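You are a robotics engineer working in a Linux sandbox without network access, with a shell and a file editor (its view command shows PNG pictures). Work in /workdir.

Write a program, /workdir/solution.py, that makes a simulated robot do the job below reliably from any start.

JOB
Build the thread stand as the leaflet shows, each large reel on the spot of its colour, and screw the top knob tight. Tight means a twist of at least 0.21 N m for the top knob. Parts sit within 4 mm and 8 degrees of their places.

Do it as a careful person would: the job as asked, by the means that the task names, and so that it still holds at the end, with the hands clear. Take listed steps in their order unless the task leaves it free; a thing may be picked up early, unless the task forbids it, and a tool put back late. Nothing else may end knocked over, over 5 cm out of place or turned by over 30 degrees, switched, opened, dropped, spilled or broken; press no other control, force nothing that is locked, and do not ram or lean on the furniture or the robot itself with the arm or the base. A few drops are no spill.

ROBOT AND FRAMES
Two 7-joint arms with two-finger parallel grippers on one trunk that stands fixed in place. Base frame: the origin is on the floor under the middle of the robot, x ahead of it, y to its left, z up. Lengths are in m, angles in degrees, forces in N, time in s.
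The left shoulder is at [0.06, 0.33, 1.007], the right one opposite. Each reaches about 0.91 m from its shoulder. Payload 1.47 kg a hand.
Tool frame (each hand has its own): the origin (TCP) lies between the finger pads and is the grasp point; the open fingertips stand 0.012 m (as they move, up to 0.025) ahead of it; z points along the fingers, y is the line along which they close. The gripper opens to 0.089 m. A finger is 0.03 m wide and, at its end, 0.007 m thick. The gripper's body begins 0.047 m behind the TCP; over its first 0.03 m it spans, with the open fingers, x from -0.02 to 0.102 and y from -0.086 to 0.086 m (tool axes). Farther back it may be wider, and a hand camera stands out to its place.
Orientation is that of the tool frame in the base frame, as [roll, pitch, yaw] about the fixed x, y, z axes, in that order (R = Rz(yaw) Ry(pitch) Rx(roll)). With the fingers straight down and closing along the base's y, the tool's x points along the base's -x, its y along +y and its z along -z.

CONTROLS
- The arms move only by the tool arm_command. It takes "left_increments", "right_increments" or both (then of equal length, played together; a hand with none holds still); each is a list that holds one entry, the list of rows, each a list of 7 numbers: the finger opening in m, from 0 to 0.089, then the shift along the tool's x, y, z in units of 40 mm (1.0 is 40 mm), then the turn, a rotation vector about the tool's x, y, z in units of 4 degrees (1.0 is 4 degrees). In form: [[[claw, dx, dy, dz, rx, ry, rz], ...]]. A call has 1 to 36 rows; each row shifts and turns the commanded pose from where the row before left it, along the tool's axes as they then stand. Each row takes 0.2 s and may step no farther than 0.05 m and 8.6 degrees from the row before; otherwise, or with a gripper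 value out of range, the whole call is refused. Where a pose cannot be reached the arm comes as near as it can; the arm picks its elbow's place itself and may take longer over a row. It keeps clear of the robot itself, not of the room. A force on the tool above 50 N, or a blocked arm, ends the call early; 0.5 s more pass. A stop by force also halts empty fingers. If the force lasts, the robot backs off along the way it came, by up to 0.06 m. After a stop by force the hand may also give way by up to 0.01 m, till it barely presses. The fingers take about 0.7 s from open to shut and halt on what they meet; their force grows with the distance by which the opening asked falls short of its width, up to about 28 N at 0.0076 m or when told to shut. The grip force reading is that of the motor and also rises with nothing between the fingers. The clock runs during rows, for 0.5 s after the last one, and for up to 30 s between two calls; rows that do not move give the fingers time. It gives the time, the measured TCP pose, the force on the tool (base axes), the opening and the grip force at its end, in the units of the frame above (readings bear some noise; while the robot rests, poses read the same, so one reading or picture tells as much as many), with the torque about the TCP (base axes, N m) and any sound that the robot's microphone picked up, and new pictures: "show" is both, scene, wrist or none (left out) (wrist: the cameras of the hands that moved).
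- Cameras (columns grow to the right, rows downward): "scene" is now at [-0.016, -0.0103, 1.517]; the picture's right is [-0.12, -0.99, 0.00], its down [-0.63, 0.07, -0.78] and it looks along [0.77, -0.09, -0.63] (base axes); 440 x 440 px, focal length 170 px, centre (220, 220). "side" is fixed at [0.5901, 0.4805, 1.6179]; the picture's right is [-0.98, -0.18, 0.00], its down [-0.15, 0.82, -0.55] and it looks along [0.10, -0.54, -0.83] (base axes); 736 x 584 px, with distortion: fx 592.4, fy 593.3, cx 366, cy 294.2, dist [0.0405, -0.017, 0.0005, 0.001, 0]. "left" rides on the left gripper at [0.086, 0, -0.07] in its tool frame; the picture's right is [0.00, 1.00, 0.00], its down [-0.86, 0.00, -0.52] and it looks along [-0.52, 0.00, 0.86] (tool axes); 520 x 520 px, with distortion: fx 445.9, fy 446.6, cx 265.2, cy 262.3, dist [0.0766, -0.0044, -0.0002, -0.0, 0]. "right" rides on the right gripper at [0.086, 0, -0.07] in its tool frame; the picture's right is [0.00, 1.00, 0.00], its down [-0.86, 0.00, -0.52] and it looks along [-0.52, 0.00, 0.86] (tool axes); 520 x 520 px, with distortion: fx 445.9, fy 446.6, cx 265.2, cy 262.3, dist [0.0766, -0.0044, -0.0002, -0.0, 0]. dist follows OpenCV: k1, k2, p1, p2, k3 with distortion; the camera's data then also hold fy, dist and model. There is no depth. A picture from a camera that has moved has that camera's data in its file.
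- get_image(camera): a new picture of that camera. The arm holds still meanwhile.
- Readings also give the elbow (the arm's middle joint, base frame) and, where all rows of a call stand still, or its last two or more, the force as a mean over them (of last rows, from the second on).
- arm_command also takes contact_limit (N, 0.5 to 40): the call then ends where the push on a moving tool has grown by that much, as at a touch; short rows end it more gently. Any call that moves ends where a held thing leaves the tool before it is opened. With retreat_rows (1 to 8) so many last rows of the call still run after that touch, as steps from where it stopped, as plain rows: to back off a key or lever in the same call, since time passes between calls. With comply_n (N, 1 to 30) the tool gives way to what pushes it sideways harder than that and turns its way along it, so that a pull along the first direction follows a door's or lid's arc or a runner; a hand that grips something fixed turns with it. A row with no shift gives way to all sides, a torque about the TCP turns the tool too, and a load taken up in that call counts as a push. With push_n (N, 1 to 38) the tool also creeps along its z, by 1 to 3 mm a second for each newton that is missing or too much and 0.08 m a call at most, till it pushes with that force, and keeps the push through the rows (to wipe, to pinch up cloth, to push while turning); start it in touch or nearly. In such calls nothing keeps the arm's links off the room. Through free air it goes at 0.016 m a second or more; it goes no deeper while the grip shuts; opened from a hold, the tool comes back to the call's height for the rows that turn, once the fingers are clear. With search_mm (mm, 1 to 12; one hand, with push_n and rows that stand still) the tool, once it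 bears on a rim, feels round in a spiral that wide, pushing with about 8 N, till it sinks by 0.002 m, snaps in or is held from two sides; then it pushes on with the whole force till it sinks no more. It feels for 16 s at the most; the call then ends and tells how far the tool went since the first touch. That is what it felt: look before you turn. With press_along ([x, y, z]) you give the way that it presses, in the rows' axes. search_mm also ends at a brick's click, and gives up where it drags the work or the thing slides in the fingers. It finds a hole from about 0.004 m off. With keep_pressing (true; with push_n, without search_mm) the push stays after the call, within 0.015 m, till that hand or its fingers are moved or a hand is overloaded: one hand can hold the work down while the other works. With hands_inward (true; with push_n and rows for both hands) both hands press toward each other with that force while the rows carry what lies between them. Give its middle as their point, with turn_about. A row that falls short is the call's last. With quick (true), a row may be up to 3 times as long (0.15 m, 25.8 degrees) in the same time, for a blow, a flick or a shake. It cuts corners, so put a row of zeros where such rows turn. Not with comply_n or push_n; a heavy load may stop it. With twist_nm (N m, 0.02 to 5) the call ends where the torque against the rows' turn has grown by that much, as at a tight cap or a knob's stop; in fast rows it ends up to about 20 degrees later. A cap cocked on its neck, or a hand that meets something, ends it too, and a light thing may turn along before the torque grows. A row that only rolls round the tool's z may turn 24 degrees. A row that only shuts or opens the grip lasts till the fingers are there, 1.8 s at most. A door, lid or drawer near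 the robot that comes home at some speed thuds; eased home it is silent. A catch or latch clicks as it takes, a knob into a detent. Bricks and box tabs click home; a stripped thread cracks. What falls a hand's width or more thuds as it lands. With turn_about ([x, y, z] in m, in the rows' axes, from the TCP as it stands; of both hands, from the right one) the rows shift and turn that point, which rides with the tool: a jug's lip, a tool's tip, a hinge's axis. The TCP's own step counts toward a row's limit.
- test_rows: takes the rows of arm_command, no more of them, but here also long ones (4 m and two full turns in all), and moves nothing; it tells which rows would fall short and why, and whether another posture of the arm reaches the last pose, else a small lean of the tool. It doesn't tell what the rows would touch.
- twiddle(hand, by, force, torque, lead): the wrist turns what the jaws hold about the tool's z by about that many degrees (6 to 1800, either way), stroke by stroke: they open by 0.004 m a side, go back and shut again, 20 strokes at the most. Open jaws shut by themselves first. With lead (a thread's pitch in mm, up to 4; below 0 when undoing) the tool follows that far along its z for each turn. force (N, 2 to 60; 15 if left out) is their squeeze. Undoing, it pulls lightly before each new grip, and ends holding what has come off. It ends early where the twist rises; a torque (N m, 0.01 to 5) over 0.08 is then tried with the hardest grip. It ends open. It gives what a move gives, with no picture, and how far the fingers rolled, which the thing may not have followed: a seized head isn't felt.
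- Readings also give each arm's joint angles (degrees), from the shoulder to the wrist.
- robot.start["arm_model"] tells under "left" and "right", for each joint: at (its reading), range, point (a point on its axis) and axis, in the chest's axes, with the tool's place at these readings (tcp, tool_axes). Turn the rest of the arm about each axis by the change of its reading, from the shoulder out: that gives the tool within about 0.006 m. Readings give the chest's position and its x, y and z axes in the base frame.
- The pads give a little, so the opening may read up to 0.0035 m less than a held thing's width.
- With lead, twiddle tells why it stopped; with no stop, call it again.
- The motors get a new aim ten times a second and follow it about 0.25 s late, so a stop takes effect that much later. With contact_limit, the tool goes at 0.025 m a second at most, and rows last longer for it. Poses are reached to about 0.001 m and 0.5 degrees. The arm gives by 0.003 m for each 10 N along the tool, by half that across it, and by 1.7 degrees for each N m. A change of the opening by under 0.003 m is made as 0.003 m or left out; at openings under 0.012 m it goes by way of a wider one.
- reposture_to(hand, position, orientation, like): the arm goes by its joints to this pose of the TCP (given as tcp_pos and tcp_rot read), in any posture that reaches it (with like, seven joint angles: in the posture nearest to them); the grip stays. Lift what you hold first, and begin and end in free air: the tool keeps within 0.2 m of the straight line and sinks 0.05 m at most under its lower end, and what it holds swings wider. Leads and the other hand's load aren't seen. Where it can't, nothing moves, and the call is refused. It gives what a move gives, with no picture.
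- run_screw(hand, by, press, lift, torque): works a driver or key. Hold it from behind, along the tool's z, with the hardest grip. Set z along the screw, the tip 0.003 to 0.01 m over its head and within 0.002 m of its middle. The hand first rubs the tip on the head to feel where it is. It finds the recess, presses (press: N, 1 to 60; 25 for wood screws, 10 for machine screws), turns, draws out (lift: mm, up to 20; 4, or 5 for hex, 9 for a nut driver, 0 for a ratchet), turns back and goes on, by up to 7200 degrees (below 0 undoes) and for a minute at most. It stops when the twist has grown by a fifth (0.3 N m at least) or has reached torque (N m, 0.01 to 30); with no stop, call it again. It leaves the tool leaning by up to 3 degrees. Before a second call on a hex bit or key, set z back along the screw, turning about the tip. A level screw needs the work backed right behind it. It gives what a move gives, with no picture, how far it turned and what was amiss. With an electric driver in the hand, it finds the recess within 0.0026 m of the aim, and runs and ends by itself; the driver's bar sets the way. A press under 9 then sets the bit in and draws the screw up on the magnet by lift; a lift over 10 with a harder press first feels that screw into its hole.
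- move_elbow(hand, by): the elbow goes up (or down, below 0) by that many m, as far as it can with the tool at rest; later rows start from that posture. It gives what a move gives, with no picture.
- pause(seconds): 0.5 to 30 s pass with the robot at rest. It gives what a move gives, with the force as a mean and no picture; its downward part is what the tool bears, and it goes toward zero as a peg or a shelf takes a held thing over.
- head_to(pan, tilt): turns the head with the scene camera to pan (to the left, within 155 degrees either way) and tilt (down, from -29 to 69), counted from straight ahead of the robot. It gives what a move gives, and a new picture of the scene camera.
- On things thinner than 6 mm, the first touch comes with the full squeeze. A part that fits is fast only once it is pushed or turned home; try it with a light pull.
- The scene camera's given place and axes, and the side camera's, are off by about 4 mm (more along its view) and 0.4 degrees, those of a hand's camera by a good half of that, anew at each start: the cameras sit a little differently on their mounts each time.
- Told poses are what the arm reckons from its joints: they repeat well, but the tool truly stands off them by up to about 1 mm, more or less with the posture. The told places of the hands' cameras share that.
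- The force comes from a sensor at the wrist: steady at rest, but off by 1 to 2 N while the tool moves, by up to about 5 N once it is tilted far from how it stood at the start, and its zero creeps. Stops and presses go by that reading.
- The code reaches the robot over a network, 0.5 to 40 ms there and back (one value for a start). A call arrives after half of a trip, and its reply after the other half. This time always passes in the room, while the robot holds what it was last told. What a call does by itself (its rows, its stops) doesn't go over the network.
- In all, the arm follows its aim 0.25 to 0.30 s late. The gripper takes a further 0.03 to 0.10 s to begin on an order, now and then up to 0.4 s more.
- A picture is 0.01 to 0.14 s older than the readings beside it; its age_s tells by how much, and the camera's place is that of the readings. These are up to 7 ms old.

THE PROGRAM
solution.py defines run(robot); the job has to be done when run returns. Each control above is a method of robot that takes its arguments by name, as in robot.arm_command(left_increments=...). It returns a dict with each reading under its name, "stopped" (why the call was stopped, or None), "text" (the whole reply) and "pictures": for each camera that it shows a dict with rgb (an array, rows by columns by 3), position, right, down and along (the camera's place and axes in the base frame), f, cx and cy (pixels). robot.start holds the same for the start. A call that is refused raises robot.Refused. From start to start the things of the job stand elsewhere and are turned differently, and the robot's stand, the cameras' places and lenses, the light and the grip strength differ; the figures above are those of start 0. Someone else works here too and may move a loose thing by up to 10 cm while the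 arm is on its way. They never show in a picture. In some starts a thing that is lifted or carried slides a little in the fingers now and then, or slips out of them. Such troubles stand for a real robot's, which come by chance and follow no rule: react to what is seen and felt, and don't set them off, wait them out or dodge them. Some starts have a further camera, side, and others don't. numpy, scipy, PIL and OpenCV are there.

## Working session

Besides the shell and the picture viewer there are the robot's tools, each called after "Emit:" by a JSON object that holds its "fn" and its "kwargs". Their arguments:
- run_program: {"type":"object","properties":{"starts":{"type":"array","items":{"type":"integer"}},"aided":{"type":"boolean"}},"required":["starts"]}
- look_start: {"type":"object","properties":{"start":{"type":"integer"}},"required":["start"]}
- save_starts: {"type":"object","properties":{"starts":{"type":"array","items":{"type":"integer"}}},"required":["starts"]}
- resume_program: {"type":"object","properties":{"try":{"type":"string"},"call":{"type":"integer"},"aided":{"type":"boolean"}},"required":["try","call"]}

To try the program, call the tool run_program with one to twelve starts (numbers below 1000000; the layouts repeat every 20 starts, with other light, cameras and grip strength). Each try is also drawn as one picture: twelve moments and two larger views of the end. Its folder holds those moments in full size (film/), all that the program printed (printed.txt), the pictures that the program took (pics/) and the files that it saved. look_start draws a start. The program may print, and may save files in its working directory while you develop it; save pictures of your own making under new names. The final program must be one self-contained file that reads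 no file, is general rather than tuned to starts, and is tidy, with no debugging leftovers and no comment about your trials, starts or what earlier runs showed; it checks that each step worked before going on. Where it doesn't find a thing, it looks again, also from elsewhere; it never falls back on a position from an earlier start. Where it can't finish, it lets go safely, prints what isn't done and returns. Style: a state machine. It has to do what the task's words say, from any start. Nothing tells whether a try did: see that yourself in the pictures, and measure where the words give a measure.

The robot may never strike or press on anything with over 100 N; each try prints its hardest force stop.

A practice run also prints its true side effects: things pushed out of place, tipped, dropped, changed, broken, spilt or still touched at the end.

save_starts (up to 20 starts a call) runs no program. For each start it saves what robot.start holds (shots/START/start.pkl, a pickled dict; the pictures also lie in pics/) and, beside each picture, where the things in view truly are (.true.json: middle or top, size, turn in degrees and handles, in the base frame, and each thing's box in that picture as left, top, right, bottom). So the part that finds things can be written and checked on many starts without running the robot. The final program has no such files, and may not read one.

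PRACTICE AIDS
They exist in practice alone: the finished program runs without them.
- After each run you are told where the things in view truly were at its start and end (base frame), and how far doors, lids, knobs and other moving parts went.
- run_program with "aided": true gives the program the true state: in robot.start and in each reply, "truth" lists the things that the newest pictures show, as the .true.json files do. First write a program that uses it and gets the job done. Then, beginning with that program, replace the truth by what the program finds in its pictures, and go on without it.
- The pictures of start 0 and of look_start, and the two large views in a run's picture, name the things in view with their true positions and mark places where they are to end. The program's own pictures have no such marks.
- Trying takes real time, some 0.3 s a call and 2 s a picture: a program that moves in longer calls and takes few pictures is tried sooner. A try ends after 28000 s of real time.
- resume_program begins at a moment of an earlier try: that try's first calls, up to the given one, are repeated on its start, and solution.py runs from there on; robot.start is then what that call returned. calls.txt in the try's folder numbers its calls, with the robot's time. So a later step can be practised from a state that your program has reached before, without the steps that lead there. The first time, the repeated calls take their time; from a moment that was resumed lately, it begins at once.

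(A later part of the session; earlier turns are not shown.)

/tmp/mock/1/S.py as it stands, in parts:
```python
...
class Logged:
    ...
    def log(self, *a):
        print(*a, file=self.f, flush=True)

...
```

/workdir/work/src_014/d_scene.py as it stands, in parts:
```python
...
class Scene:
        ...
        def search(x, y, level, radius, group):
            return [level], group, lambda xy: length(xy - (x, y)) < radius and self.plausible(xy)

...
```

Emit:
{"fn": "run_program", "kwargs": {"starts": [200,201,202,203,204,205,206,207,208,209,210,211]}}

```text
start 200: the program ran to its end; ended at 664 s after 357 calls; force stops 0; side effects: none; picture: runs/014_start200/film.png
truly, at the start (base frame, m): red cotton reel middle [0.625, 0.205, 0.774], turned -90.0 degrees; yellow cotton reel middle [0.71, 0.13, 0.774], turned -90.0 degrees; green cotton reel middle [0.625, 0.13, 0.774], turned -90.0 degrees; blue cotton reel middle [0.71, 0.28, 0.774], turned -90.0 degrees; black cotton reel middle [0.71, 0.205, 0.774], turned -90.0 degrees; turned column middle [0.765, -0.37, 0.786], turned -90.0 degrees; upper tier middle [0.73, -0.255, 0.772], turned -90.0 degrees; small cream reel middle [0.605, -0.205, 0.766], turned -90.0 degrees; small cream reel middle [0.605, -0.265, 0.766], turned -90.0 degrees; small cream reel middle [0.605, -0.325, 0.766], turned -90.0 degrees; small cream reel middle [0.605, -0.385, 0.766], turned -90.0 degrees; red pincushion middle [0.685, -0.385, 0.767], turned -90.0 degrees; top knob middle [0.625, 0.28, 0.76], turned -90.0 degrees
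truly, at the end (base frame, m): red cotton reel middle [0.592, -0.114, 0.798], turned -110.0 degrees; yellow cotton reel middle [0.637, -0.192, 0.798], turned -103.0 degrees; green cotton reel middle [0.725, -0.172, 0.798], turned -95.0 degrees; blue cotton reel middle [0.733, -0.083, 0.798], turned -154.0 degrees; black cotton reel middle [0.651, -0.046, 0.798], turned -105.0 degrees; turned column middle [0.668, -0.121, 0.81], turned -65.0 degrees; upper tier middle [0.668, -0.121, 0.871], turned -95.0 degrees; small cream reel middle [0.714, -0.125, 0.881], turned -104.0 degrees; small cream reel middle [0.664, -0.168, 0.881], turned -20.0 degrees; small cream reel middle [0.672, -0.073, 0.881], turned -20.0 degrees; small cream reel middle [0.622, -0.116, 0.881], turned -80.0 degrees; red pincushion middle [0.668, -0.122, 0.904], turned -45.0 degrees; top knob middle [0.668, -0.122, 0.933], turned -145.0 degrees
The yellow reel is in place.
The green reel is in place.
The black reel is in place.
The red reel is in place.
The blue reel is in place.
The column is in place.
The upper tier is in place.
The small reel 1 is in place.
The small reel 4 is in place.
The small reel 2 is in place.
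The small reel 3 is in place.
The pincushion is in place.
The top knob is tight.
The stand is built; its knob takes 0.32 N m.
END t664 calls 357

start 201: the program ran to its end; ended at 636 s after 346 calls; force stops 0; side effects: none; picture: runs/014_start201/film.png
truly, at the start (base frame, m): red cotton reel middle [0.625, 0.205, 0.774], turned -90.0 degrees; yellow cotton reel middle [0.71, 0.13, 0.774], turned -90.0 degrees; green cotton reel middle [0.625, 0.13, 0.774], turned -90.0 degrees; blue cotton reel middle [0.71, 0.28, 0.774], turned -90.0 degrees; black cotton reel middle [0.71, 0.205, 0.774], turned -90.0 degrees; turned column middle [0.765, -0.37, 0.786], turned -90.0 degrees; upper tier middle [0.73, -0.255, 0.772], turned -90.0 degrees; small cream reel middle [0.605, -0.205, 0.766], turned -90.0 degrees; small cream reel middle [0.605, -0.265, 0.766], turned -90.0 degrees; small cream reel middle [0.605, -0.325, 0.766], turned -90.0 degrees; small cream reel middle [0.605, -0.385, 0.766], turned -90.0 degrees; red pincushion middle [0.685, -0.385, 0.767], turned -90.0 degrees; top knob middle [0.625, 0.28, 0.76], turned -90.0 degrees
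truly, at the end (base frame, m): red cotton reel middle [0.601, -0.077, 0.798], turned -106.0 degrees; yellow cotton reel middle [0.653, -0.148, 0.798], turned -99.0 degrees; green cotton reel middle [0.738, -0.12, 0.798], turned -90.0 degrees; blue cotton reel middle [0.738, -0.032, 0.798], turned -135.0 degrees; black cotton reel middle [0.653, -0.005, 0.798], turned -98.0 degrees; turned column middle [0.676, -0.076, 0.81], turned -83.0 degrees; upper tier middle [0.676, -0.076, 0.871], turned -90.0 degrees; small cream reel middle [0.722, -0.076, 0.881], turned -99.0 degrees; small cream reel middle [0.677, -0.123, 0.881], turned -15.0 degrees; small cream reel middle [0.676, -0.029, 0.881], turned -90.0 degrees; small cream reel middle [0.63, -0.076, 0.881], turned -84.0 degrees; red pincushion middle [0.677, -0.076, 0.904], turned -45.0 degrees; top knob middle [0.677, -0.076, 0.933], turned -146.0 degrees
The yellow reel is in place.
The green reel is in place.
The black reel is in place.
The red reel is in place.
The blue reel is in place.
The column is in place.
The upper tier is in place.
The small reel 1 is in place.
The small reel 4 is in place.
The small reel 2 is in place.
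The small reel 3 is in place.
The pincushion is in place.
The top knob is tight.
The stand is built; its knob takes 0.30 N m.
END t636 calls 346

start 202: the program ran to its end; ended at 658 s after 346 calls; force stops 0; side effects: none; picture: runs/014_start202/film.png
truly, at the start (base frame, m): red cotton reel middle [0.625, 0.205, 0.774], turned -90.0 degrees; yellow cotton reel middle [0.71, 0.13, 0.774], turned -90.0 degrees; green cotton reel middle [0.625, 0.13, 0.774], turned -90.0 degrees; blue cotton reel middle [0.71, 0.28, 0.774], turned -90.0 degrees; black cotton reel middle [0.71, 0.205, 0.774], turned -90.0 degrees; turned column middle [0.765, -0.37, 0.786], turned -90.0 degrees; upper tier middle [0.73, -0.255, 0.772], turned -90.0 degrees; small cream reel middle [0.605, -0.205, 0.766], turned -90.0 degrees; small cream reel middle [0.605, -0.265, 0.766], turned -90.0 degrees; small cream reel middle [0.605, -0.325, 0.766], turned -90.0 degrees; small cream reel middle [0.605, -0.385, 0.766], turned -90.0 degrees; red pincushion middle [0.685, -0.385, 0.767], turned -90.0 degrees; top knob middle [0.625, 0.28, 0.76], turned -90.0 degrees
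truly, at the end (base frame, m): red cotton reel middle [0.6, -0.077, 0.798], turned -105.0 degrees; yellow cotton reel middle [0.651, -0.148, 0.798], turned -98.0 degrees; green cotton reel middle [0.736, -0.121, 0.798], turned -74.0 degrees; blue cotton reel middle [0.736, -0.032, 0.798], turned -151.0 degrees; black cotton reel middle [0.652, -0.004, 0.798], turned -97.0 degrees; turned column middle [0.674, -0.077, 0.81], turned -66.0 degrees; upper tier middle [0.675, -0.077, 0.871], turned -91.0 degrees; small cream reel middle [0.721, -0.078, 0.881], turned -99.0 degrees; small cream reel middle [0.673, -0.124, 0.881], turned -17.0 degrees; small cream reel middle [0.675, -0.031, 0.881], turned -90.0 degrees; small cream reel middle [0.628, -0.077, 0.881], turned -73.0 degrees; red pincushion middle [0.675, -0.076, 0.904], turned -47.0 degrees; top knob middle [0.675, -0.077, 0.933], turned -164.0 degrees
The yellow reel is in place.
The green reel is in place.
The black reel is in place.
The red reel is in place.
The blue reel is in place.
The column is in place.
The upper tier is in place.
The small reel 1 is in place.
The small reel 4 is in place.
The small reel 2 is in place.
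The small reel 3 is in place.
The pincushion is in place.
The top knob is tight.
The stand is built; its knob takes 0.32 N m.
END t658 calls 346

start 203: the program ran to its end; ended at 652 s after 334 calls; force stops 0; side effects: none; picture: runs/014_start203/film.png
truly, at the start (base frame, m): red cotton reel middle [0.625, 0.205, 0.774], turned -90.0 degrees; yellow cotton reel middle [0.71, 0.13, 0.774], turned -90.0 degrees; green cotton reel middle [0.625, 0.13, 0.774], turned -90.0 degrees; blue cotton reel middle [0.71, 0.28, 0.774], turned -90.0 degrees; black cotton reel middle [0.71, 0.205, 0.774], turned -90.0 degrees; turned column middle [0.765, -0.37, 0.786], turned -90.0 degrees; upper tier middle [0.73, -0.255, 0.772], turned -90.0 degrees; small cream reel middle [0.605, -0.205, 0.766], turned -90.0 degrees; small cream reel middle [0.605, -0.265, 0.766], turned -90.0 degrees; small cream reel middle [0.605, -0.325, 0.766], turned -90.0 degrees; small cream reel middle [0.605, -0.385, 0.766], turned -90.0 degrees; red pincushion middle [0.685, -0.385, 0.767], turned -90.0 degrees; top knob middle [0.625, 0.28, 0.76], turned -90.0 degrees
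truly, at the end (base frame, m): red cotton reel middle [0.595, -0.072, 0.798], turned -105.0 degrees; yellow cotton reel middle [0.647, -0.143, 0.798], turned -99.0 degrees; green cotton reel middle [0.732, -0.117, 0.798], turned -90.0 degrees; blue cotton reel middle [0.733, -0.027, 0.798], turned -136.0 degrees; black cotton reel middle [0.647, 0.001, 0.798], turned -98.0 degrees; turned column middle [0.671, -0.072, 0.81], turned -60.0 degrees; upper tier middle [0.671, -0.072, 0.871], turned -90.0 degrees; small cream reel middle [0.717, -0.073, 0.881], turned -74.0 degrees; small cream reel middle [0.671, -0.119, 0.881], turned -16.0 degrees; small cream reel middle [0.671, -0.025, 0.881], turned -15.0 degrees; small cream reel middle [0.624, -0.072, 0.881], turned -76.0 degrees; red pincushion middle [0.671, -0.072, 0.904], turned -45.0 degrees; top knob middle [0.671, -0.072, 0.933], turned -119.0 degrees
The yellow reel is in place.
The green reel is in place.
The black reel is in place.
The red reel is in place.
The blue reel is in place.
The column is in place.
The upper tier is in place.
The small reel 1 is in place.
The small reel 4 is in place.
The small reel 2 is in place.
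The small reel 3 is in place.
The pincushion is in place.
The top knob is tight.
The stand is built; its knob takes 0.39 N m.
END t652 calls 334

start 204: the program ran to its end; ended at 669 s after 359 calls; force stops 0; side effects: none; picture: runs/014_start204/film.png
truly, at the start (base frame, m): red cotton reel middle [0.625, 0.205, 0.774], turned -90.0 degrees; yellow cotton reel middle [0.71, 0.13, 0.774], turned -90.0 degrees; green cotton reel middle [0.625, 0.13, 0.774], turned -90.0 degrees; blue cotton reel middle [0.71, 0.28, 0.774], turned -90.0 degrees; black cotton reel middle [0.71, 0.205, 0.774], turned -90.0 degrees; turned column middle [0.765, -0.37, 0.786], turned -90.0 degrees; upper tier middle [0.73, -0.255, 0.772], turned -90.0 degrees; small cream reel middle [0.605, -0.205, 0.766], turned -90.0 degrees; small cream reel middle [0.605, -0.265, 0.766], turned -90.0 degrees; small cream reel middle [0.605, -0.325, 0.766], turned -90.0 degrees; small cream reel middle [0.605, -0.385, 0.766], turned -90.0 degrees; red pincushion middle [0.685, -0.385, 0.767], turned -90.0 degrees; top knob middle [0.625, 0.28, 0.76], turned -90.0 degrees; blue felt board middle [0.74, -0.05, 0.744], turned -90.0 degrees
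truly, at the end (base frame, m): red cotton reel middle [0.591, -0.065, 0.798], turned -104.0 degrees; yellow cotton reel middle [0.642, -0.137, 0.798], turned -98.0 degrees; green cotton reel middle [0.728, -0.111, 0.798], turned -90.0 degrees; blue cotton reel middle [0.729, -0.022, 0.798], turned -150.0 degrees; black cotton reel middle [0.643, 0.008, 0.798], turned -97.0 degrees; turned column middle [0.666, -0.066, 0.81], turned -60.0 degrees; upper tier middle [0.667, -0.066, 0.871], turned -91.0 degrees; small cream reel middle [0.714, -0.066, 0.881], turned -114.0 degrees; small cream reel middle [0.667, -0.113, 0.881], turned -16.0 degrees; small cream reel middle [0.667, -0.019, 0.881], turned -15.0 degrees; small cream reel middle [0.62, -0.065, 0.881], turned -76.0 degrees; red pincushion middle [0.667, -0.065, 0.904], turned -45.0 degrees; top knob middle [0.666, -0.066, 0.933], turned -146.0 degrees
The green reel is in place.
The yellow reel is in place.
The black reel is in place.
The red reel is in place.
The blue reel is in place.
The column is in place.
The upper tier is in place.
The small reel 1 is in place.
The small reel 4 is in place.
The small reel 2 is in place.
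The small reel 3 is in place.
The pincushion is in place.
The top knob is tight.
The stand is built; its knob takes 0.28 N m.
END t668 calls 359

start 205: the program ran to its end; ended at 664 s after 363 calls; force stops 0; side effects: none; picture: runs/014_start205/film.png
truly, at the start (base frame, m): red cotton reel middle [0.625, 0.205, 0.774], turned -90.0 degrees; yellow cotton reel middle [0.71, 0.13, 0.774], turned -90.0 degrees; green cotton reel middle [0.625, 0.13, 0.774], turned -90.0 degrees; blue cotton reel middle [0.71, 0.28, 0.774], turned -90.0 degrees; black cotton reel middle [0.71, 0.205, 0.774], turned -90.0 degrees; turned column middle [0.765, -0.37, 0.786], turned -90.0 degrees; upper tier middle [0.73, -0.255, 0.772], turned -90.0 degrees; small cream reel middle [0.605, -0.205, 0.766], turned -90.0 degrees; small cream reel middle [0.605, -0.265, 0.766], turned -90.0 degrees; small cream reel middle [0.605, -0.325, 0.766], turned -90.0 degrees; small cream reel middle [0.605, -0.385, 0.766], turned -90.0 degrees; red pincushion middle [0.685, -0.385, 0.767], turned -90.0 degrees; top knob middle [0.625, 0.28, 0.76], turned -90.0 degrees
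truly, at the end (base frame, m): red cotton reel middle [0.596, -0.073, 0.798], turned -105.0 degrees; yellow cotton reel middle [0.647, -0.145, 0.798], turned -103.0 degrees; green cotton reel middle [0.732, -0.119, 0.798], turned -90.0 degrees; blue cotton reel middle [0.734, -0.03, 0.798], turned -151.0 degrees; black cotton reel middle [0.648, -0.002, 0.798], turned -99.0 degrees; turned column middle [0.671, -0.073, 0.81], turned -60.0 degrees; upper tier middle [0.672, -0.074, 0.871], turned -91.0 degrees; small cream reel middle [0.718, -0.075, 0.881], turned -99.0 degrees; small cream reel middle [0.671, -0.122, 0.881], turned -17.0 degrees; small cream reel middle [0.673, -0.027, 0.881], turned -75.0 degrees; small cream reel middle [0.625, -0.073, 0.881], turned -79.0 degrees; red pincushion middle [0.672, -0.074, 0.904], turned -45.0 degrees; top knob middle [0.672, -0.074, 0.933], turned -148.0 degrees
The yellow reel is in place.
The green reel is in place.
The black reel is in place.
The red reel is in place.
The blue reel is in place.
The column is in place.
The upper tier is in place.
The small reel 1 is in place.
The small reel 4 is in place.
The small reel 2 is in place.
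The small reel 3 is in place.
The pincushion is in place.
The top knob is tight.
The stand is built; its knob takes 0.43 N m.
END t664 calls 363

start 206: the program ran to its end; ended at 652 s after 333 calls; force stops 0; side effects: none; picture: runs/014_start206/film.png
truly, at the start (base frame, m): red cotton reel middle [0.625, 0.205, 0.774], turned -90.0 degrees; yellow cotton reel middle [0.71, 0.13, 0.774], turned -90.0 degrees; green cotton reel middle [0.625, 0.13, 0.774], turned -90.0 degrees; blue cotton reel middle [0.71, 0.28, 0.774], turned -90.0 degrees; black cotton reel middle [0.71, 0.205, 0.774], turned -90.0 degrees; turned column middle [0.765, -0.37, 0.786], turned -90.0 degrees; upper tier middle [0.73, -0.255, 0.772], turned -90.0 degrees; small cream reel middle [0.605, -0.205, 0.766], turned -90.0 degrees; small cream reel middle [0.605, -0.265, 0.766], turned -90.0 degrees; small cream reel middle [0.605, -0.325, 0.766], turned -90.0 degrees; small cream reel middle [0.605, -0.385, 0.766], turned -90.0 degrees; red pincushion middle [0.685, -0.385, 0.767], turned -90.0 degrees; top knob middle [0.625, 0.28, 0.76], turned -90.0 degrees; blue felt board middle [0.74, -0.05, 0.744], turned -90.0 degrees
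truly, at the end (base frame, m): red cotton reel middle [0.596, -0.072, 0.798], turned -105.0 degrees; yellow cotton reel middle [0.649, -0.144, 0.798], turned -99.0 degrees; green cotton reel middle [0.734, -0.116, 0.798], turned -89.0 degrees; blue cotton reel middle [0.734, -0.027, 0.798], turned -135.0 degrees; black cotton reel middle [0.65, 0.0, 0.798], turned -116.0 degrees; turned column middle [0.672, -0.072, 0.81], turned -60.0 degrees; upper tier middle [0.672, -0.072, 0.871], turned -90.0 degrees; small cream reel middle [0.719, -0.073, 0.881], turned -99.0 degrees; small cream reel middle [0.672, -0.119, 0.881], turned -15.0 degrees; small cream reel middle [0.672, -0.026, 0.881], turned -90.0 degrees; small cream reel middle [0.626, -0.073, 0.881], turned -75.0 degrees; red pincushion middle [0.673, -0.072, 0.904], turned -45.0 degrees; top knob middle [0.672, -0.072, 0.933], turned 152.0 degrees
The yellow reel is in place.
The green reel is in place.
The black reel is in place.
The red reel is in place.
The blue reel is in place.
The column is in place.
The upper tier is in place.
The small reel 1 is in place.
The small reel 4 is in place.
The small reel 2 is in place.
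The small reel 3 is in place.
The pincushion is in place.
The top knob is tight.
The stand is built; its knob takes 0.30 N m.
END t652 calls 333

start 207: the program ran to its end; ended at 641 s after 339 calls; force stops 0; side effects: none; picture: runs/014_start207/film.png
truly, at the start (base frame, m): red cotton reel middle [0.625, 0.205, 0.774], turned -90.0 degrees; yellow cotton reel middle [0.71, 0.13, 0.774], turned -90.0 degrees; green cotton reel middle [0.625, 0.13, 0.774], turned -90.0 degrees; blue cotton reel middle [0.71, 0.28, 0.774], turned -90.0 degrees; black cotton reel middle [0.71, 0.205, 0.774], turned -90.0 degrees; turned column middle [0.765, -0.37, 0.786], turned -90.0 degrees; upper tier middle [0.73, -0.255, 0.772], turned -90.0 degrees; small cream reel middle [0.605, -0.205, 0.766], turned -90.0 degrees; small cream reel middle [0.605, -0.265, 0.766], turned -90.0 degrees; small cream reel middle [0.605, -0.325, 0.766], turned -90.0 degrees; small cream reel middle [0.605, -0.385, 0.766], turned -90.0 degrees; red pincushion middle [0.685, -0.385, 0.767], turned -90.0 degrees; top knob middle [0.625, 0.28, 0.76], turned -90.0 degrees; blue felt board middle [0.74, -0.05, 0.744], turned -90.0 degrees
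truly, at the end (base frame, m): red cotton reel middle [0.594, -0.062, 0.798], turned -105.0 degrees; yellow cotton reel middle [0.647, -0.134, 0.798], turned -103.0 degrees; green cotton reel middle [0.732, -0.107, 0.798], turned -90.0 degrees; blue cotton reel middle [0.732, -0.018, 0.798], turned -150.0 degrees; black cotton reel middle [0.647, 0.01, 0.798], turned -103.0 degrees; turned column middle [0.67, -0.062, 0.81], turned -60.0 degrees; upper tier middle [0.67, -0.062, 0.871], turned -92.0 degrees; small cream reel middle [0.717, -0.064, 0.881], turned -114.0 degrees; small cream reel middle [0.669, -0.109, 0.881], turned -17.0 degrees; small cream reel middle [0.671, -0.015, 0.881], turned -31.0 degrees; small cream reel middle [0.624, -0.06, 0.881], turned -75.0 degrees; red pincushion middle [0.671, -0.063, 0.904], turned -45.0 degrees; top knob middle [0.67, -0.062, 0.933], turned 169.0 degrees
The yellow reel is in place.
The green reel is in place.
The black reel is in place.
The red reel is in place.
The blue reel is in place.
The column is in place.
The upper tier is in place.
The small reel 1 is in place.
The small reel 4 is in place.
The small reel 2 is in place.
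The small reel 3 is in place.
The pincushion is in place.
The top knob is tight.
The stand is built; its knob takes 0.28 N m.
END t641 calls 339

start 208: the program ran to its end; ended at 673 s after 362 calls; force stops 0; side effects: none; picture: runs/014_start208/film.png
truly, at the start (base frame, m): red cotton reel middle [0.625, 0.205, 0.774], turned -90.0 degrees; yellow cotton reel middle [0.71, 0.13, 0.774], turned -90.0 degrees; green cotton reel middle [0.625, 0.13, 0.774], turned -90.0 degrees; blue cotton reel middle [0.71, 0.28, 0.774], turned -90.0 degrees; black cotton reel middle [0.71, 0.205, 0.774], turned -90.0 degrees; turned column middle [0.765, -0.37, 0.786], turned -90.0 degrees; upper tier middle [0.73, -0.255, 0.772], turned -90.0 degrees; small cream reel middle [0.605, -0.205, 0.766], turned -90.0 degrees; small cream reel middle [0.605, -0.265, 0.766], turned -90.0 degrees; small cream reel middle [0.605, -0.325, 0.766], turned -90.0 degrees; small cream reel middle [0.605, -0.385, 0.766], turned -90.0 degrees; red pincushion middle [0.685, -0.385, 0.767], turned -90.0 degrees; top knob middle [0.625, 0.28, 0.76], turned -90.0 degrees
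truly, at the end (base frame, m): red cotton reel middle [0.595, -0.072, 0.798], turned -104.0 degrees; yellow cotton reel middle [0.646, -0.144, 0.798], turned -96.0 degrees; green cotton reel middle [0.732, -0.117, 0.798], turned -91.0 degrees; blue cotton reel middle [0.732, -0.027, 0.798], turned -149.0 degrees; black cotton reel middle [0.647, 0.0, 0.798], turned -98.0 degrees; turned column middle [0.671, -0.074, 0.81], turned -60.0 degrees; upper tier middle [0.671, -0.073, 0.871], turned -91.0 degrees; small cream reel middle [0.717, -0.074, 0.881], turned -99.0 degrees; small cream reel middle [0.67, -0.119, 0.881], turned -6.0 degrees; small cream reel middle [0.672, -0.025, 0.881], turned -85.0 degrees; small cream reel middle [0.624, -0.073, 0.881], turned -52.0 degrees; red pincushion middle [0.671, -0.072, 0.904], turned -45.0 degrees; top knob middle [0.67, -0.073, 0.933], turned -135.0 degrees
The yellow reel is in place.
The green reel is in place.
The black reel is in place.
The red reel is in place.
The blue reel is in place.
The column is in place.
The upper tier is in place.
The small reel 1 is in place.
The small reel 4 is in place.
The small reel 2 is in place.
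The small reel 3 is in place.
The pincushion is in place.
The top knob is tight.
The stand is built; its knob takes 0.30 N m.
END t673 calls 362

start 209: the program ran to its end; ended at 679 s after 368 calls; force stops 0; side effects: none; picture: runs/014_start209/film.png
truly, at the start (base frame, m): red cotton reel middle [0.625, 0.205, 0.774], turned -90.0 degrees; yellow cotton reel middle [0.71, 0.13, 0.774], turned -90.0 degrees; green cotton reel middle [0.625, 0.13, 0.774], turned -90.0 degrees; blue cotton reel middle [0.71, 0.28, 0.774], turned -90.0 degrees; black cotton reel middle [0.71, 0.205, 0.774], turned -90.0 degrees; turned column middle [0.765, -0.37, 0.786], turned -90.0 degrees; upper tier middle [0.73, -0.255, 0.772], turned -90.0 degrees; small cream reel middle [0.605, -0.205, 0.766], turned -90.0 degrees; small cream reel middle [0.605, -0.265, 0.766], turned -90.0 degrees; small cream reel middle [0.605, -0.325, 0.766], turned -90.0 degrees; small cream reel middle [0.605, -0.385, 0.766], turned -90.0 degrees; red pincushion middle [0.685, -0.385, 0.767], turned -90.0 degrees; top knob middle [0.625, 0.28, 0.76], turned -90.0 degrees
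truly, at the end (base frame, m): red cotton reel middle [0.596, -0.065, 0.798], turned -105.0 degrees; yellow cotton reel middle [0.649, -0.138, 0.798], turned -99.0 degrees; green cotton reel middle [0.733, -0.11, 0.798], turned -90.0 degrees; blue cotton reel middle [0.734, -0.022, 0.798], turned -150.0 degrees; black cotton reel middle [0.649, 0.006, 0.798], turned -98.0 degrees; turned column middle [0.673, -0.067, 0.81], turned -60.0 degrees; upper tier middle [0.673, -0.066, 0.871], turned -91.0 degrees; small cream reel middle [0.719, -0.068, 0.881], turned -100.0 degrees; small cream reel middle [0.672, -0.113, 0.881], turned -85.0 degrees; small cream reel middle [0.674, -0.018, 0.881], turned -15.0 degrees; small cream reel middle [0.626, -0.065, 0.881], turned -76.0 degrees; red pincushion middle [0.672, -0.066, 0.904], turned -45.0 degrees; top knob middle [0.673, -0.066, 0.933], turned -165.0 degrees
The yellow reel is in place.
The green reel is in place.
The black reel is in place.
The red reel is in place.
The blue reel is in place.
The column is in place.
The upper tier is in place.
The small reel 1 is in place.
Setback: the fingers did not get the small
The small reel 4 is in place.
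The small reel 2 is in place.
The small reel 3 is in place.
The pincushion is in place.
The top knob is tight.
The stand is built; its knob takes 0.25 N m.
END t679 calls 368

start 210: the program ran to its end; ended at 663 s after 363 calls; force stops 0; side effects: none; picture: runs/014_start210/film.png
truly, at the start (base frame, m): red cotton reel middle [0.625, 0.205, 0.774], turned -90.0 degrees; yellow cotton reel middle [0.71, 0.13, 0.774], turned -90.0 degrees; green cotton reel middle [0.625, 0.13, 0.774], turned -90.0 degrees; blue cotton reel middle [0.71, 0.28, 0.774], turned -90.0 degrees; black cotton reel middle [0.71, 0.205, 0.774], turned -90.0 degrees; turned column middle [0.765, -0.37, 0.786], turned -90.0 degrees; upper tier middle [0.73, -0.255, 0.772], turned -90.0 degrees; small cream reel middle [0.605, -0.205, 0.766], turned -90.0 degrees; small cream reel middle [0.605, -0.265, 0.766], turned -90.0 degrees; small cream reel middle [0.605, -0.325, 0.766], turned -90.0 degrees; small cream reel middle [0.605, -0.385, 0.766], turned -90.0 degrees; red pincushion middle [0.685, -0.385, 0.767], turned -90.0 degrees; top knob middle [0.625, 0.28, 0.76], turned -90.0 degrees
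truly, at the end (base frame, m): red cotton reel middle [0.593, -0.063, 0.798], turned -105.0 degrees; yellow cotton reel middle [0.646, -0.134, 0.798], turned -98.0 degrees; green cotton reel middle [0.73, -0.107, 0.798], turned -90.0 degrees; blue cotton reel middle [0.73, -0.019, 0.798], turned -135.0 degrees; black cotton reel middle [0.646, 0.01, 0.798], turned -100.0 degrees; turned column middle [0.669, -0.063, 0.81], turned -60.0 degrees; upper tier middle [0.669, -0.063, 0.871], turned -90.0 degrees; small cream reel middle [0.716, -0.064, 0.881], turned -98.0 degrees; small cream reel middle [0.669, -0.109, 0.881], turned -15.0 degrees; small cream reel middle [0.67, -0.015, 0.881], turned -16.0 degrees; small cream reel middle [0.623, -0.062, 0.881], turned -75.0 degrees; red pincushion middle [0.669, -0.063, 0.904], turned -46.0 degrees; top knob middle [0.669, -0.063, 0.933], turned -166.0 degrees
The yellow reel is in place.
The green reel is in place.
The black reel is in place.
The red reel is in place.
The blue reel is in place.
The column is in place.
The upper tier is in place.
The small reel 1 is in place.
The small reel 4 is in place.
The small reel 2 is in place.
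The small reel 3 is in place.
The pincushion is in place.
The top knob is tight.
The stand is built; its knob takes 0.39 N m.
END t663 calls 363

start 211: the program ran to its end; ended at 667 s after 348 calls; force stops 0; side effects: none; picture: runs/014_start211/film.png
truly, at the start (base frame, m): red cotton reel middle [0.625, 0.205, 0.774], turned -90.0 degrees; yellow cotton reel middle [0.71, 0.13, 0.774], turned -90.0 degrees; green cotton reel middle [0.625, 0.13, 0.774], turned -90.0 degrees; blue cotton reel middle [0.71, 0.28, 0.774], turned -90.0 degrees; black cotton reel middle [0.71, 0.205, 0.774], turned -90.0 degrees; turned column middle [0.765, -0.37, 0.786], turned -90.0 degrees; upper tier middle [0.73, -0.255, 0.772], turned -90.0 degrees; small cream reel middle [0.605, -0.205, 0.766], turned -90.0 degrees; small cream reel middle [0.605, -0.265, 0.766], turned -90.0 degrees; small cream reel middle [0.605, -0.325, 0.766], turned -90.0 degrees; small cream reel middle [0.605, -0.385, 0.766], turned -90.0 degrees; red pincushion middle [0.685, -0.385, 0.767], turned -90.0 degrees; top knob middle [0.625, 0.28, 0.76], turned -90.0 degrees
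truly, at the end (base frame, m): red cotton reel middle [0.598, -0.074, 0.798], turned -105.0 degrees; yellow cotton reel middle [0.65, -0.146, 0.798], turned -98.0 degrees; green cotton reel middle [0.734, -0.119, 0.798], turned -75.0 degrees; blue cotton reel middle [0.735, -0.03, 0.798], turned -150.0 degrees; black cotton reel middle [0.65, -0.003, 0.798], turned -98.0 degrees; turned column middle [0.673, -0.075, 0.81], turned -60.0 degrees; upper tier middle [0.674, -0.074, 0.871], turned -90.0 degrees; small cream reel middle [0.721, -0.074, 0.881], turned -99.0 degrees; small cream reel middle [0.674, -0.121, 0.881], turned -15.0 degrees; small cream reel middle [0.674, -0.028, 0.881], turned -85.0 degrees; small cream reel middle [0.628, -0.074, 0.881], turned -75.0 degrees; red pincushion middle [0.674, -0.074, 0.904], turned -45.0 degrees; top knob middle [0.674, -0.074, 0.933], turned -122.0 degrees
The yellow reel is in place.
The green reel is in place.
The black reel is in place.
The red reel is in place.
The blue reel is in place.
The column is in place.
The upper tier is in place.
The small reel 1 is in place.
The small reel 4 is in place.
The small reel 2 is in place.
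The small reel 3 is in place.
The pincushion is in place.
The top knob is tight.
The stand is built; its knob takes 0.46 N m.
END t667 calls 348
```

```bash
cd /workdir; for s in 209 204; do grep -v "joints allow" runs/014_start$s/log.txt | awk '/^== screw/{p=1} /^== release/{if(p)exit} p' | cut -c1-330 | sed 's/J([^)]*)//'; done; grep -v "joints allow" runs/014_start209/log.txt | grep -B14 -A12 "^== recover" | cut -c1-200 | sed 's/J([^)]*)//'
```

```text
== screw t487 right knob(673.0,-66.2,927.7;t1.0 y-60) pitch0 -> top knob knob(672.9,-66.1,921.7;t0.0 y-1)
   #343 t490 cpu0.0 w30 arm_com r n8 {'push_n': 4} -> p(673.0,-66.3,955.5) r(179.0,0.5,-34.2) gap28.1 F(-2.3,-2.4,3.6) T(0.02,0.01,0.02)  
   #344 t551 cpu0.0 w449 twiddle r n0 {'by': 900, 'lead': 1.0, 'torque': 0.31} -> p(672.4,-65.0,951.7) r(178.3,0.3,-34.9) gap42.0 F(0.1,0.1,0.2) T(-0.01,0.01,-0.01)  
      | fingers rolled: 900.0 | strokes: 7
   #345 t612 cpu0.0 w433 twiddle r n0 {'by': 900, 'lead': 1.0, 'torque': 0.31} -> p(672.1,-65.8,949.1) r(177.7,0.1,-35.1) gap42.0 F(-0.1,0.0,-0.1) T(-0.01,-0.03,-0.01)  
      | fingers rolled: 900.0 | strokes: 7
   #346 t646 cpu0.0 w271 twiddle r n0 {'by': 900, 'lead': 1.0, 'torque': 0.31} -> p(672.7,-65.5,947.1) r(179.0,1.3,0.3) gap42.4 F(0.1,0.0,0.0) T(0.01,-0.01,0.00)  STOP the twist at the wrist rose to the torque asked for
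      | fingers rolled: 305.0 | strokes: 5
== test_knob t646 right knob(673.0,-66.2,927.7;t1.0 y-60) pitch0 -> top knob knob(672.9,-66.1,921.7;t0.0 y-1)
   #347 t647 cpu0.0 w14 arm_com r n2  -> p(672.7,-65.5,947.1) r(179.1,1.3,0.3) gap27.6 F(0.1,0.0,0.1) T(0.00,0.01,0.01)  
   #348 t649 cpu0.0 w27 arm_com r n6  -> p(672.7,-65.5,947.1) r(179.0,1.5,-1.8) gap27.6 F(-0.2,-0.4,0.3) T(0.17,0.03,0.23)  
   #349 t651 cpu0.0 w24 arm_com r n6  -> p(673.0,-65.6,947.0) r(178.9,1.2,-5.4) gap28.1 F(-0.7,-0.8,0.2) T(0.17,-0.01,0.22)  
   #350 t652 cpu0.0 w24 arm_com r n6  -> p(672.8,-65.6,946.9) r(179.0,1.4,-7.9) gap28.1 F(0.2,-0.4,0.0) T(0.03,0.02,0.21)  
   #351 t654 cpu0.0 w31 arm_com r n6  -> p(672.9,-65.6,946.9) r(178.8,1.3,-11.3) gap28.1 F(-0.7,-0.8,-0.1) T(0.14,0.00,0.15)  
   #352 t656 cpu0.0 w33 arm_com r n6  -> p(672.9,-65.6,946.9) r(178.8,0.9,-14.2) gap28.1 F(-0.4,-0.8,0.0) T(0.19,-0.01,0.11)  
   #353 t658 cpu0.0 w30 arm_com r n6  -> p(672.7,-65.6,946.8) r(178.8,0.9,-17.4) gap27.6 F(-1.3,-1.3,0.0) T(0.17,0.00,0.10)  
   #354 t660 cpu0.0 w34 arm_com r n6  -> p(673.1,-65.7,946.9) r(178.8,0.9,-20.2) gap27.6 F(0.0,-0.5,0.1) T(0.01,-0.05,0.03)  
   #355 t661 cpu0.0 w30 arm_com r n6  -> p(672.5,-65.5,946.9) r(178.8,0.8,-23.4) gap27.1 F(-0.6,-0.1,0.0) T(-0.01,0.03,0.08)  
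   #356 t663 cpu0.0 w40 arm_com r n6  -> p(672.9,-65.6,946.9) r(178.7,0.8,-26.2) gap27.1 F(-1.7,-1.6,-0.1) T(0.27,-0.05,0.22)  
   #357 t665 cpu0.0 w46 arm_com r n6  -> p(673.0,-65.7,946.9) r(178.6,0.8,-28.9) gap27.1 F(-1.5,-1.4,0.0) T(0.30,-0.10,0.22)  
   #358 t667 cpu0.0 w34 arm_com r n6  -> p(673.0,-65.7,946.9) r(178.6,0.6,-32.1) gap27.1 F(-1.1,-1.3,0.0) T(0.25,0.00,0.25)  
== screw t494 right knob(666.4,-65.7,928.1;t0.7 y-45) pitch0 -> top knob knob(666.7,-65.2,921.6;t0.0 y-1)
   #344 t497 cpu0.0 w31 arm_com r n8 {'push_n': 4} -> p(665.9,-65.3,956.2) r(179.2,0.8,-33.7) gap27.0 F(-4.9,-2.2,2.3) T(0.20,-0.09,0.03)  
   #345 t558 cpu0.0 w481 twiddle r n0 {'by': 900, 'lead': 1.0, 'torque': 0.31} -> p(666.9,-65.5,952.4) r(178.2,0.5,-33.8) gap41.0 F(0.0,0.3,-0.4) T(-0.03,-0.02,-0.01)  
      | fingers rolled: 900.0 | strokes: 7
   #346 t619 cpu0.0 w455 twiddle r n0 {'by': 900, 'lead': 1.0, 'torque': 0.31} -> p(666.5,-65.0,949.1) r(177.7,0.6,-33.9) gap41.0 F(-0.1,0.3,-0.4) T(-0.04,-0.02,0.00)  
      | fingers rolled: 900.0 | strokes: 7
   #347 t654 cpu0.0 w285 twiddle r n0 {'by': 900, 'lead': 1.0, 'torque': 0.31} -> p(666.8,-65.3,949.1) r(179.5,2.3,17.9) gap41.0 F(0.0,0.3,-0.2) T(-0.05,-0.01,0.01)  STOP the twist at the wrist rose to the torque asked for
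      | fingers rolled: 292.0 | strokes: 5
== test_knob t654 right knob(666.4,-65.7,928.1;t0.7 y-45) pitch0 -> top knob knob(666.7,-65.2,921.6;t0.0 y-1)
   #348 t655 cpu0.0 w15 arm_com r n2  -> p(666.8,-65.3,949.1) r(179.5,2.3,17.9) gap27.4 F(-0.2,0.8,0.0) T(-0.24,-0.03,0.06)  
   #349 t657 cpu0.0 w24 arm_com r n6  -> p(666.8,-65.2,949.1) r(179.4,2.1,15.9) gap27.4 F(0.5,-0.1,0.1) T(0.17,0.04,0.29)  
== approach t300 right small(605.6,-264.2,748.0;t0.1 y-0) pitch20 -> small reel 4 small(670.8,-112.2,861.9;t0.0 y-1)
   #205 t302 cpu0.0 w4 arm_com r n5  -> p(714.0,-68.4,1028.2) r(-179.6,-20.4,14.3) gap37.9 F(-0.1,-0.1,-0.1) T(0.01,-0.04,-0.02)  
   #206 t304 cpu0.0 w5 repostu r n0  -> p(602.1,-265.2,1028.7) r(-179.9,-20.0,-0.1) gap37.9 F(0.0,0.0,-0.3) T(-0.01,-0.04,-0.01)  
   #207 t305 cpu0.0 w3 arm_com r n2  -> p(602.3,-264.2,1028.5) r(-179.9,-19.9,0.0) gap37.9 F(0.0,0.1,-0.3) T(-0.01,-0.03,-0.02)  
   #208 t306 cpu0.0 w3 arm_com r n3  -> p(602.4,-263.2,1028.3) r(-179.9,-19.9,0.0) gap37.9 F(0.0,0.0,-0.3) T(0.01,-0.04,-0.02)  
   #210 t308 cpu0.0 w5 arm_com r n8  -> p(602.2,-263.4,829.9) r(180.0,-20.0,0.0) gap37.9 F(-0.3,-0.1,-0.2) T(0.01,-0.08,0.00)  
   #211 pic right cpu0.0
      fit small(605.2,-324.3,747.8;t0.1 y0) -> (603.6,-325.1,747.8;t0.1 y-0) s0.82 n131 v0.65
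      fit small(605.6,-264.2,748.0;t0.1 y-0) -> (604.0,-264.7,748.5;t0.0 y0) s0.86 n225 v1.00
== grasp t308 right small(604.0,-264.7,748.5;t0.0 y0) pitch20 -> small reel 4 small(670.8,-112.2,861.9;t0.0 y-1)
   #212 t310 cpu0.1 w3 arm_com r n2  -> p(601.3,-265.4,831.1) r(-180.0,-20.1,0.0) gap37.9 F(-0.2,0.1,-0.4) T(-0.02,-0.06,-0.02)  
   #213 t312 cpu0.0 w7 arm_com r n9 {'contact_limit': 4} -> p(600.8,-265.2,789.8) r(-180.0,-20.1,0.0) gap37.9 F(-0.2,-0.2,0.0) T(0.02,-0.04,0.00)  
   #214 t313 cpu0.0 w3 arm_com r n2  -> p(600.8,-265.2,789.8) r(180.0,-20.1,0.0) gap0.0 F(0.0,-0.1,-0.1) T(0.01,-0.04,-0.01)  
   SETBACK the fingers did not get the small
== recover t313 right small(604.0,-264.7,748.5;t0.0 y0) pitch20 -> small reel 4 small(670.8,-112.2,861.9;t0.0 y-1)
   #215 t315 cpu0.0 w4 arm_com r n2  -> p(600.8,-265.2,789.8) r(180.0,-20.1,0.0) gap12.0 F(-0.2,-0.1,0.0) T(0.01,-0.04,-0.01)  
   #216 t316 cpu0.0 w2 arm_com r n1  -> p(600.0,-265.1,809.5) r(-180.0,-20.0,0.0) gap12.0 F(-0.1,-0.1,-0.3) T(0.01,-0.05,0.00)  
== choose t316 
== survey t316 
   #218 t318 cpu0.0 w6 arm_com r n10  -> p(600.7,-264.2,1027.5) r(-180.0,-20.1,0.0) gap12.0 F(0.0,0.0,-0.5) T(-0.01,-0.04,-0.02)  
   #219 t319 cpu0.0 w4 repostu r n0  -> p(566.4,-264.6,1028.2) r(-179.7,-31.1,-0.2) gap12.0 F(0.0,-0.3,-0.3) T(0.03,-0.03,0.00)  
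   #220 t321 cpu0.0 w3 arm_com r n2  -> p(566.3,-264.4,1028.3) r(-179.7,-31.1,-0.2) gap88.8 F(0.0,0.0,-0.4) T(0.00,-0.05,0.00)  
   #221 t322 cpu0.0 w3 arm_com r n3  -> p(566.4,-264.3,1028.3) r(179.7,-31.0,0.1) gap88.8 F(-0.2,0.1,-0.5) T(-0.01,-0.08,-0.01)  
   #223 t323 cpu0.0 w3 arm_com r n3  -> p(566.5,-264.7,973.2) r(179.7,-31.0,0.1) gap88.8 F(-0.3,0.1,-0.3) T(-0.01,-0.08,-0.01)  
   #224 pic right cpu0.0
== examine t323 
== choose t323 
```

View /workdir/runs/014_start209/film.png

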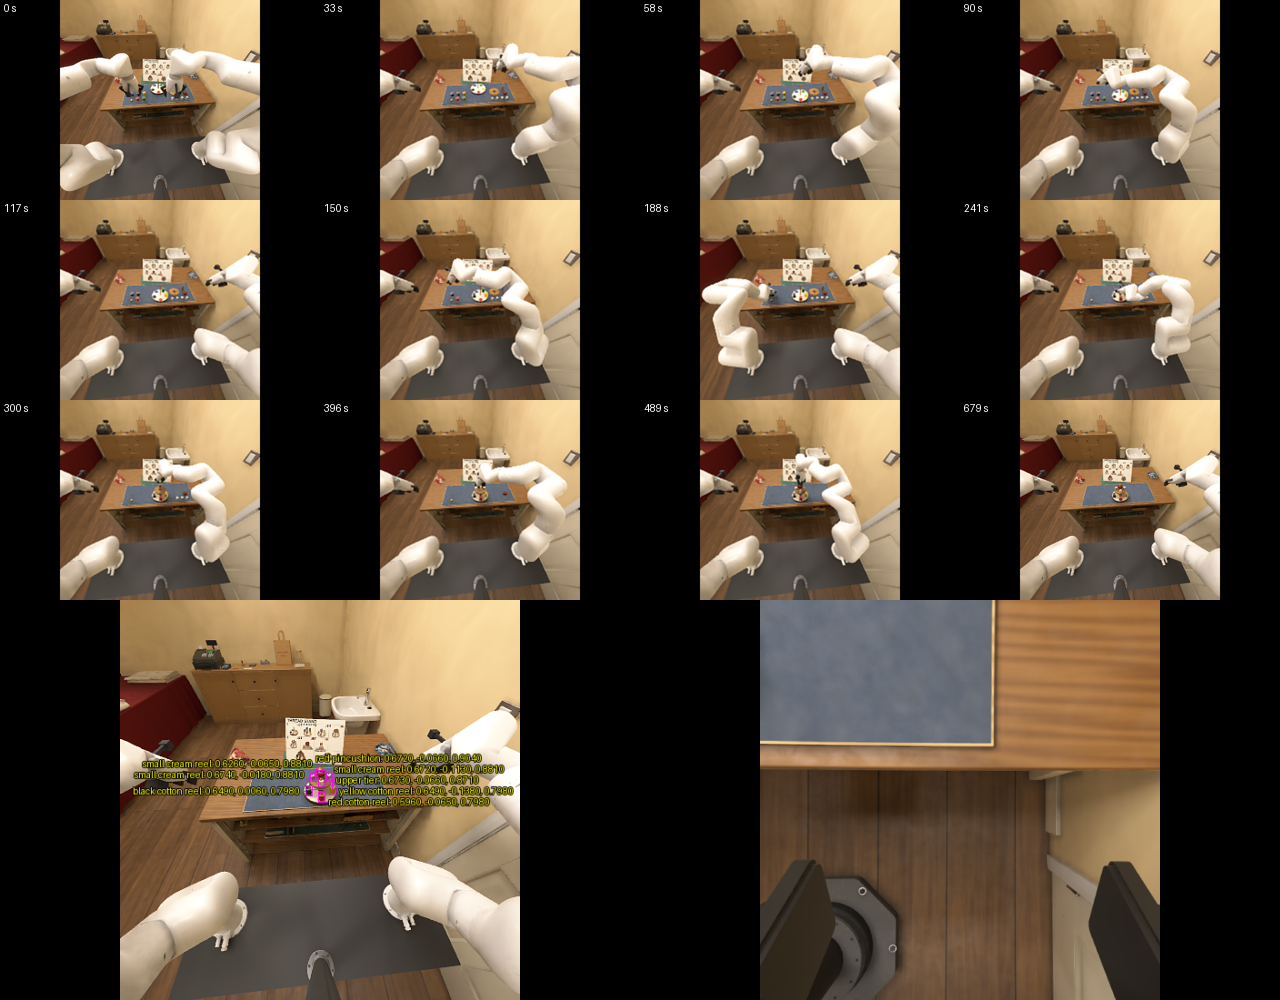

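```bash
cd /workdir; cat > work/t56.py <<'EOF'
import re,glob
rows=[]
for f in sorted(glob.glob('runs/01[0-9]_*/log.txt')):
    L=[l for l in open(f) if 'joints allow' not in l]
    i=[k for k,l in enumerate(L) if l.startswith('== test_knob')]
    if not i: continue
    j=max(k for k in range(i[-1]) if L[k].startswith('== screw'))
    tw=[('S' if 'STOP' in L[k] else '-')+re.search(r'rolled: ([\d.]+)',L[k+1])[1][:-2] for k in range(j,len(L)) if 'twiddle' in L[k]]
    T=[]
    for l in L[i[-1]+1:]:
        if l.startswith('=='): break
        m=re.search(r'T\([-\d.]+,[-\d.]+,([-\d.]+)\)',l)
        if m: T.append(float(m[1]))
    rows.append((max(T),f[5:-8],len(i),tw,len(T),T[:14]))
for r in sorted(rows)[:16]: print(r)
print(len(rows),[r[4] for r in rows]); print([r[1] for r in rows if not any(t[0]=='S' for t in r[3])])
EOF
python work/t56.py
```

```text
(0.25, '014_start209', 1, ['-900', '-900', 'S305'], 12, [0.01, 0.23, 0.22, 0.21, 0.15, 0.11, 0.1, 0.03, 0.08, 0.22, 0.22, 0.25])
(0.26, '013_start129', 1, ['-900', '-900', '-900'], 5, [-0.05, 0.0, 0.07, 0.21, 0.26])
(0.27, '011_start101', 1, ['-900', '-900', '-581'], 10, [-0.01, 0.23, 0.21, 0.16, 0.13, 0.06, 0.07, 0.01, 0.17, 0.27])
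(0.28, '012_start120', 1, ['-900', '-900', 'S293'], 2, [0.01, 0.28])
(0.29, '010_start37', 1, ['-900', '-900', 'S322'], 2, [0.02, 0.29])
(0.29, '011_start106', 1, ['-900', '-900', 'S381'], 2, [0.04, 0.29])
(0.29, '012_start122', 1, ['-900', '-900', '-729'], 2, [-0.03, 0.29])
(0.29, '014_start204', 1, ['-900', '-900', 'S292'], 2, [0.06, 0.29])
(0.29, '014_start207', 1, ['-900', '-900', 'S312'], 2, [0.03, 0.29])
(0.3, '011_start111', 1, ['-900', '-900', 'S293'], 2, [0.01, 0.3])
(0.3, '014_start201', 1, ['-900', '-900', 'S293'], 2, [0.02, 0.3])
(0.3, '014_start208', 1, ['-900', '-900', 'S296'], 2, [-0.04, 0.3])
(0.31, '014_start200', 1, ['-900', '-900', 'S329'], 2, [0.01, 0.31])
(0.32, '010_start35', 1, ['-900', '-900', 'S292'], 2, [-0.02, 0.32])
(0.32, '011_start110', 1, ['-900', '-900', 'S292'], 2, [-0.04, 0.32])
(0.32, '014_start202', 1, ['-900', '-900', 'S297'], 2, [0.01, 0.32])
43 [2, 2, 2, 10, 2, 2, 2, 2, 2, 2, 2, 2, 2, 2, 2, 2, 2, 2, 2, 2, 2, 2, 2, 2, 2, 5, 2, 2, 2, 2, 2, 2, 2, 2, 2, 2, 2, 2, 2, 2, 12, 2, 2]
['011_start101', '012_start122', '013_start129']
```

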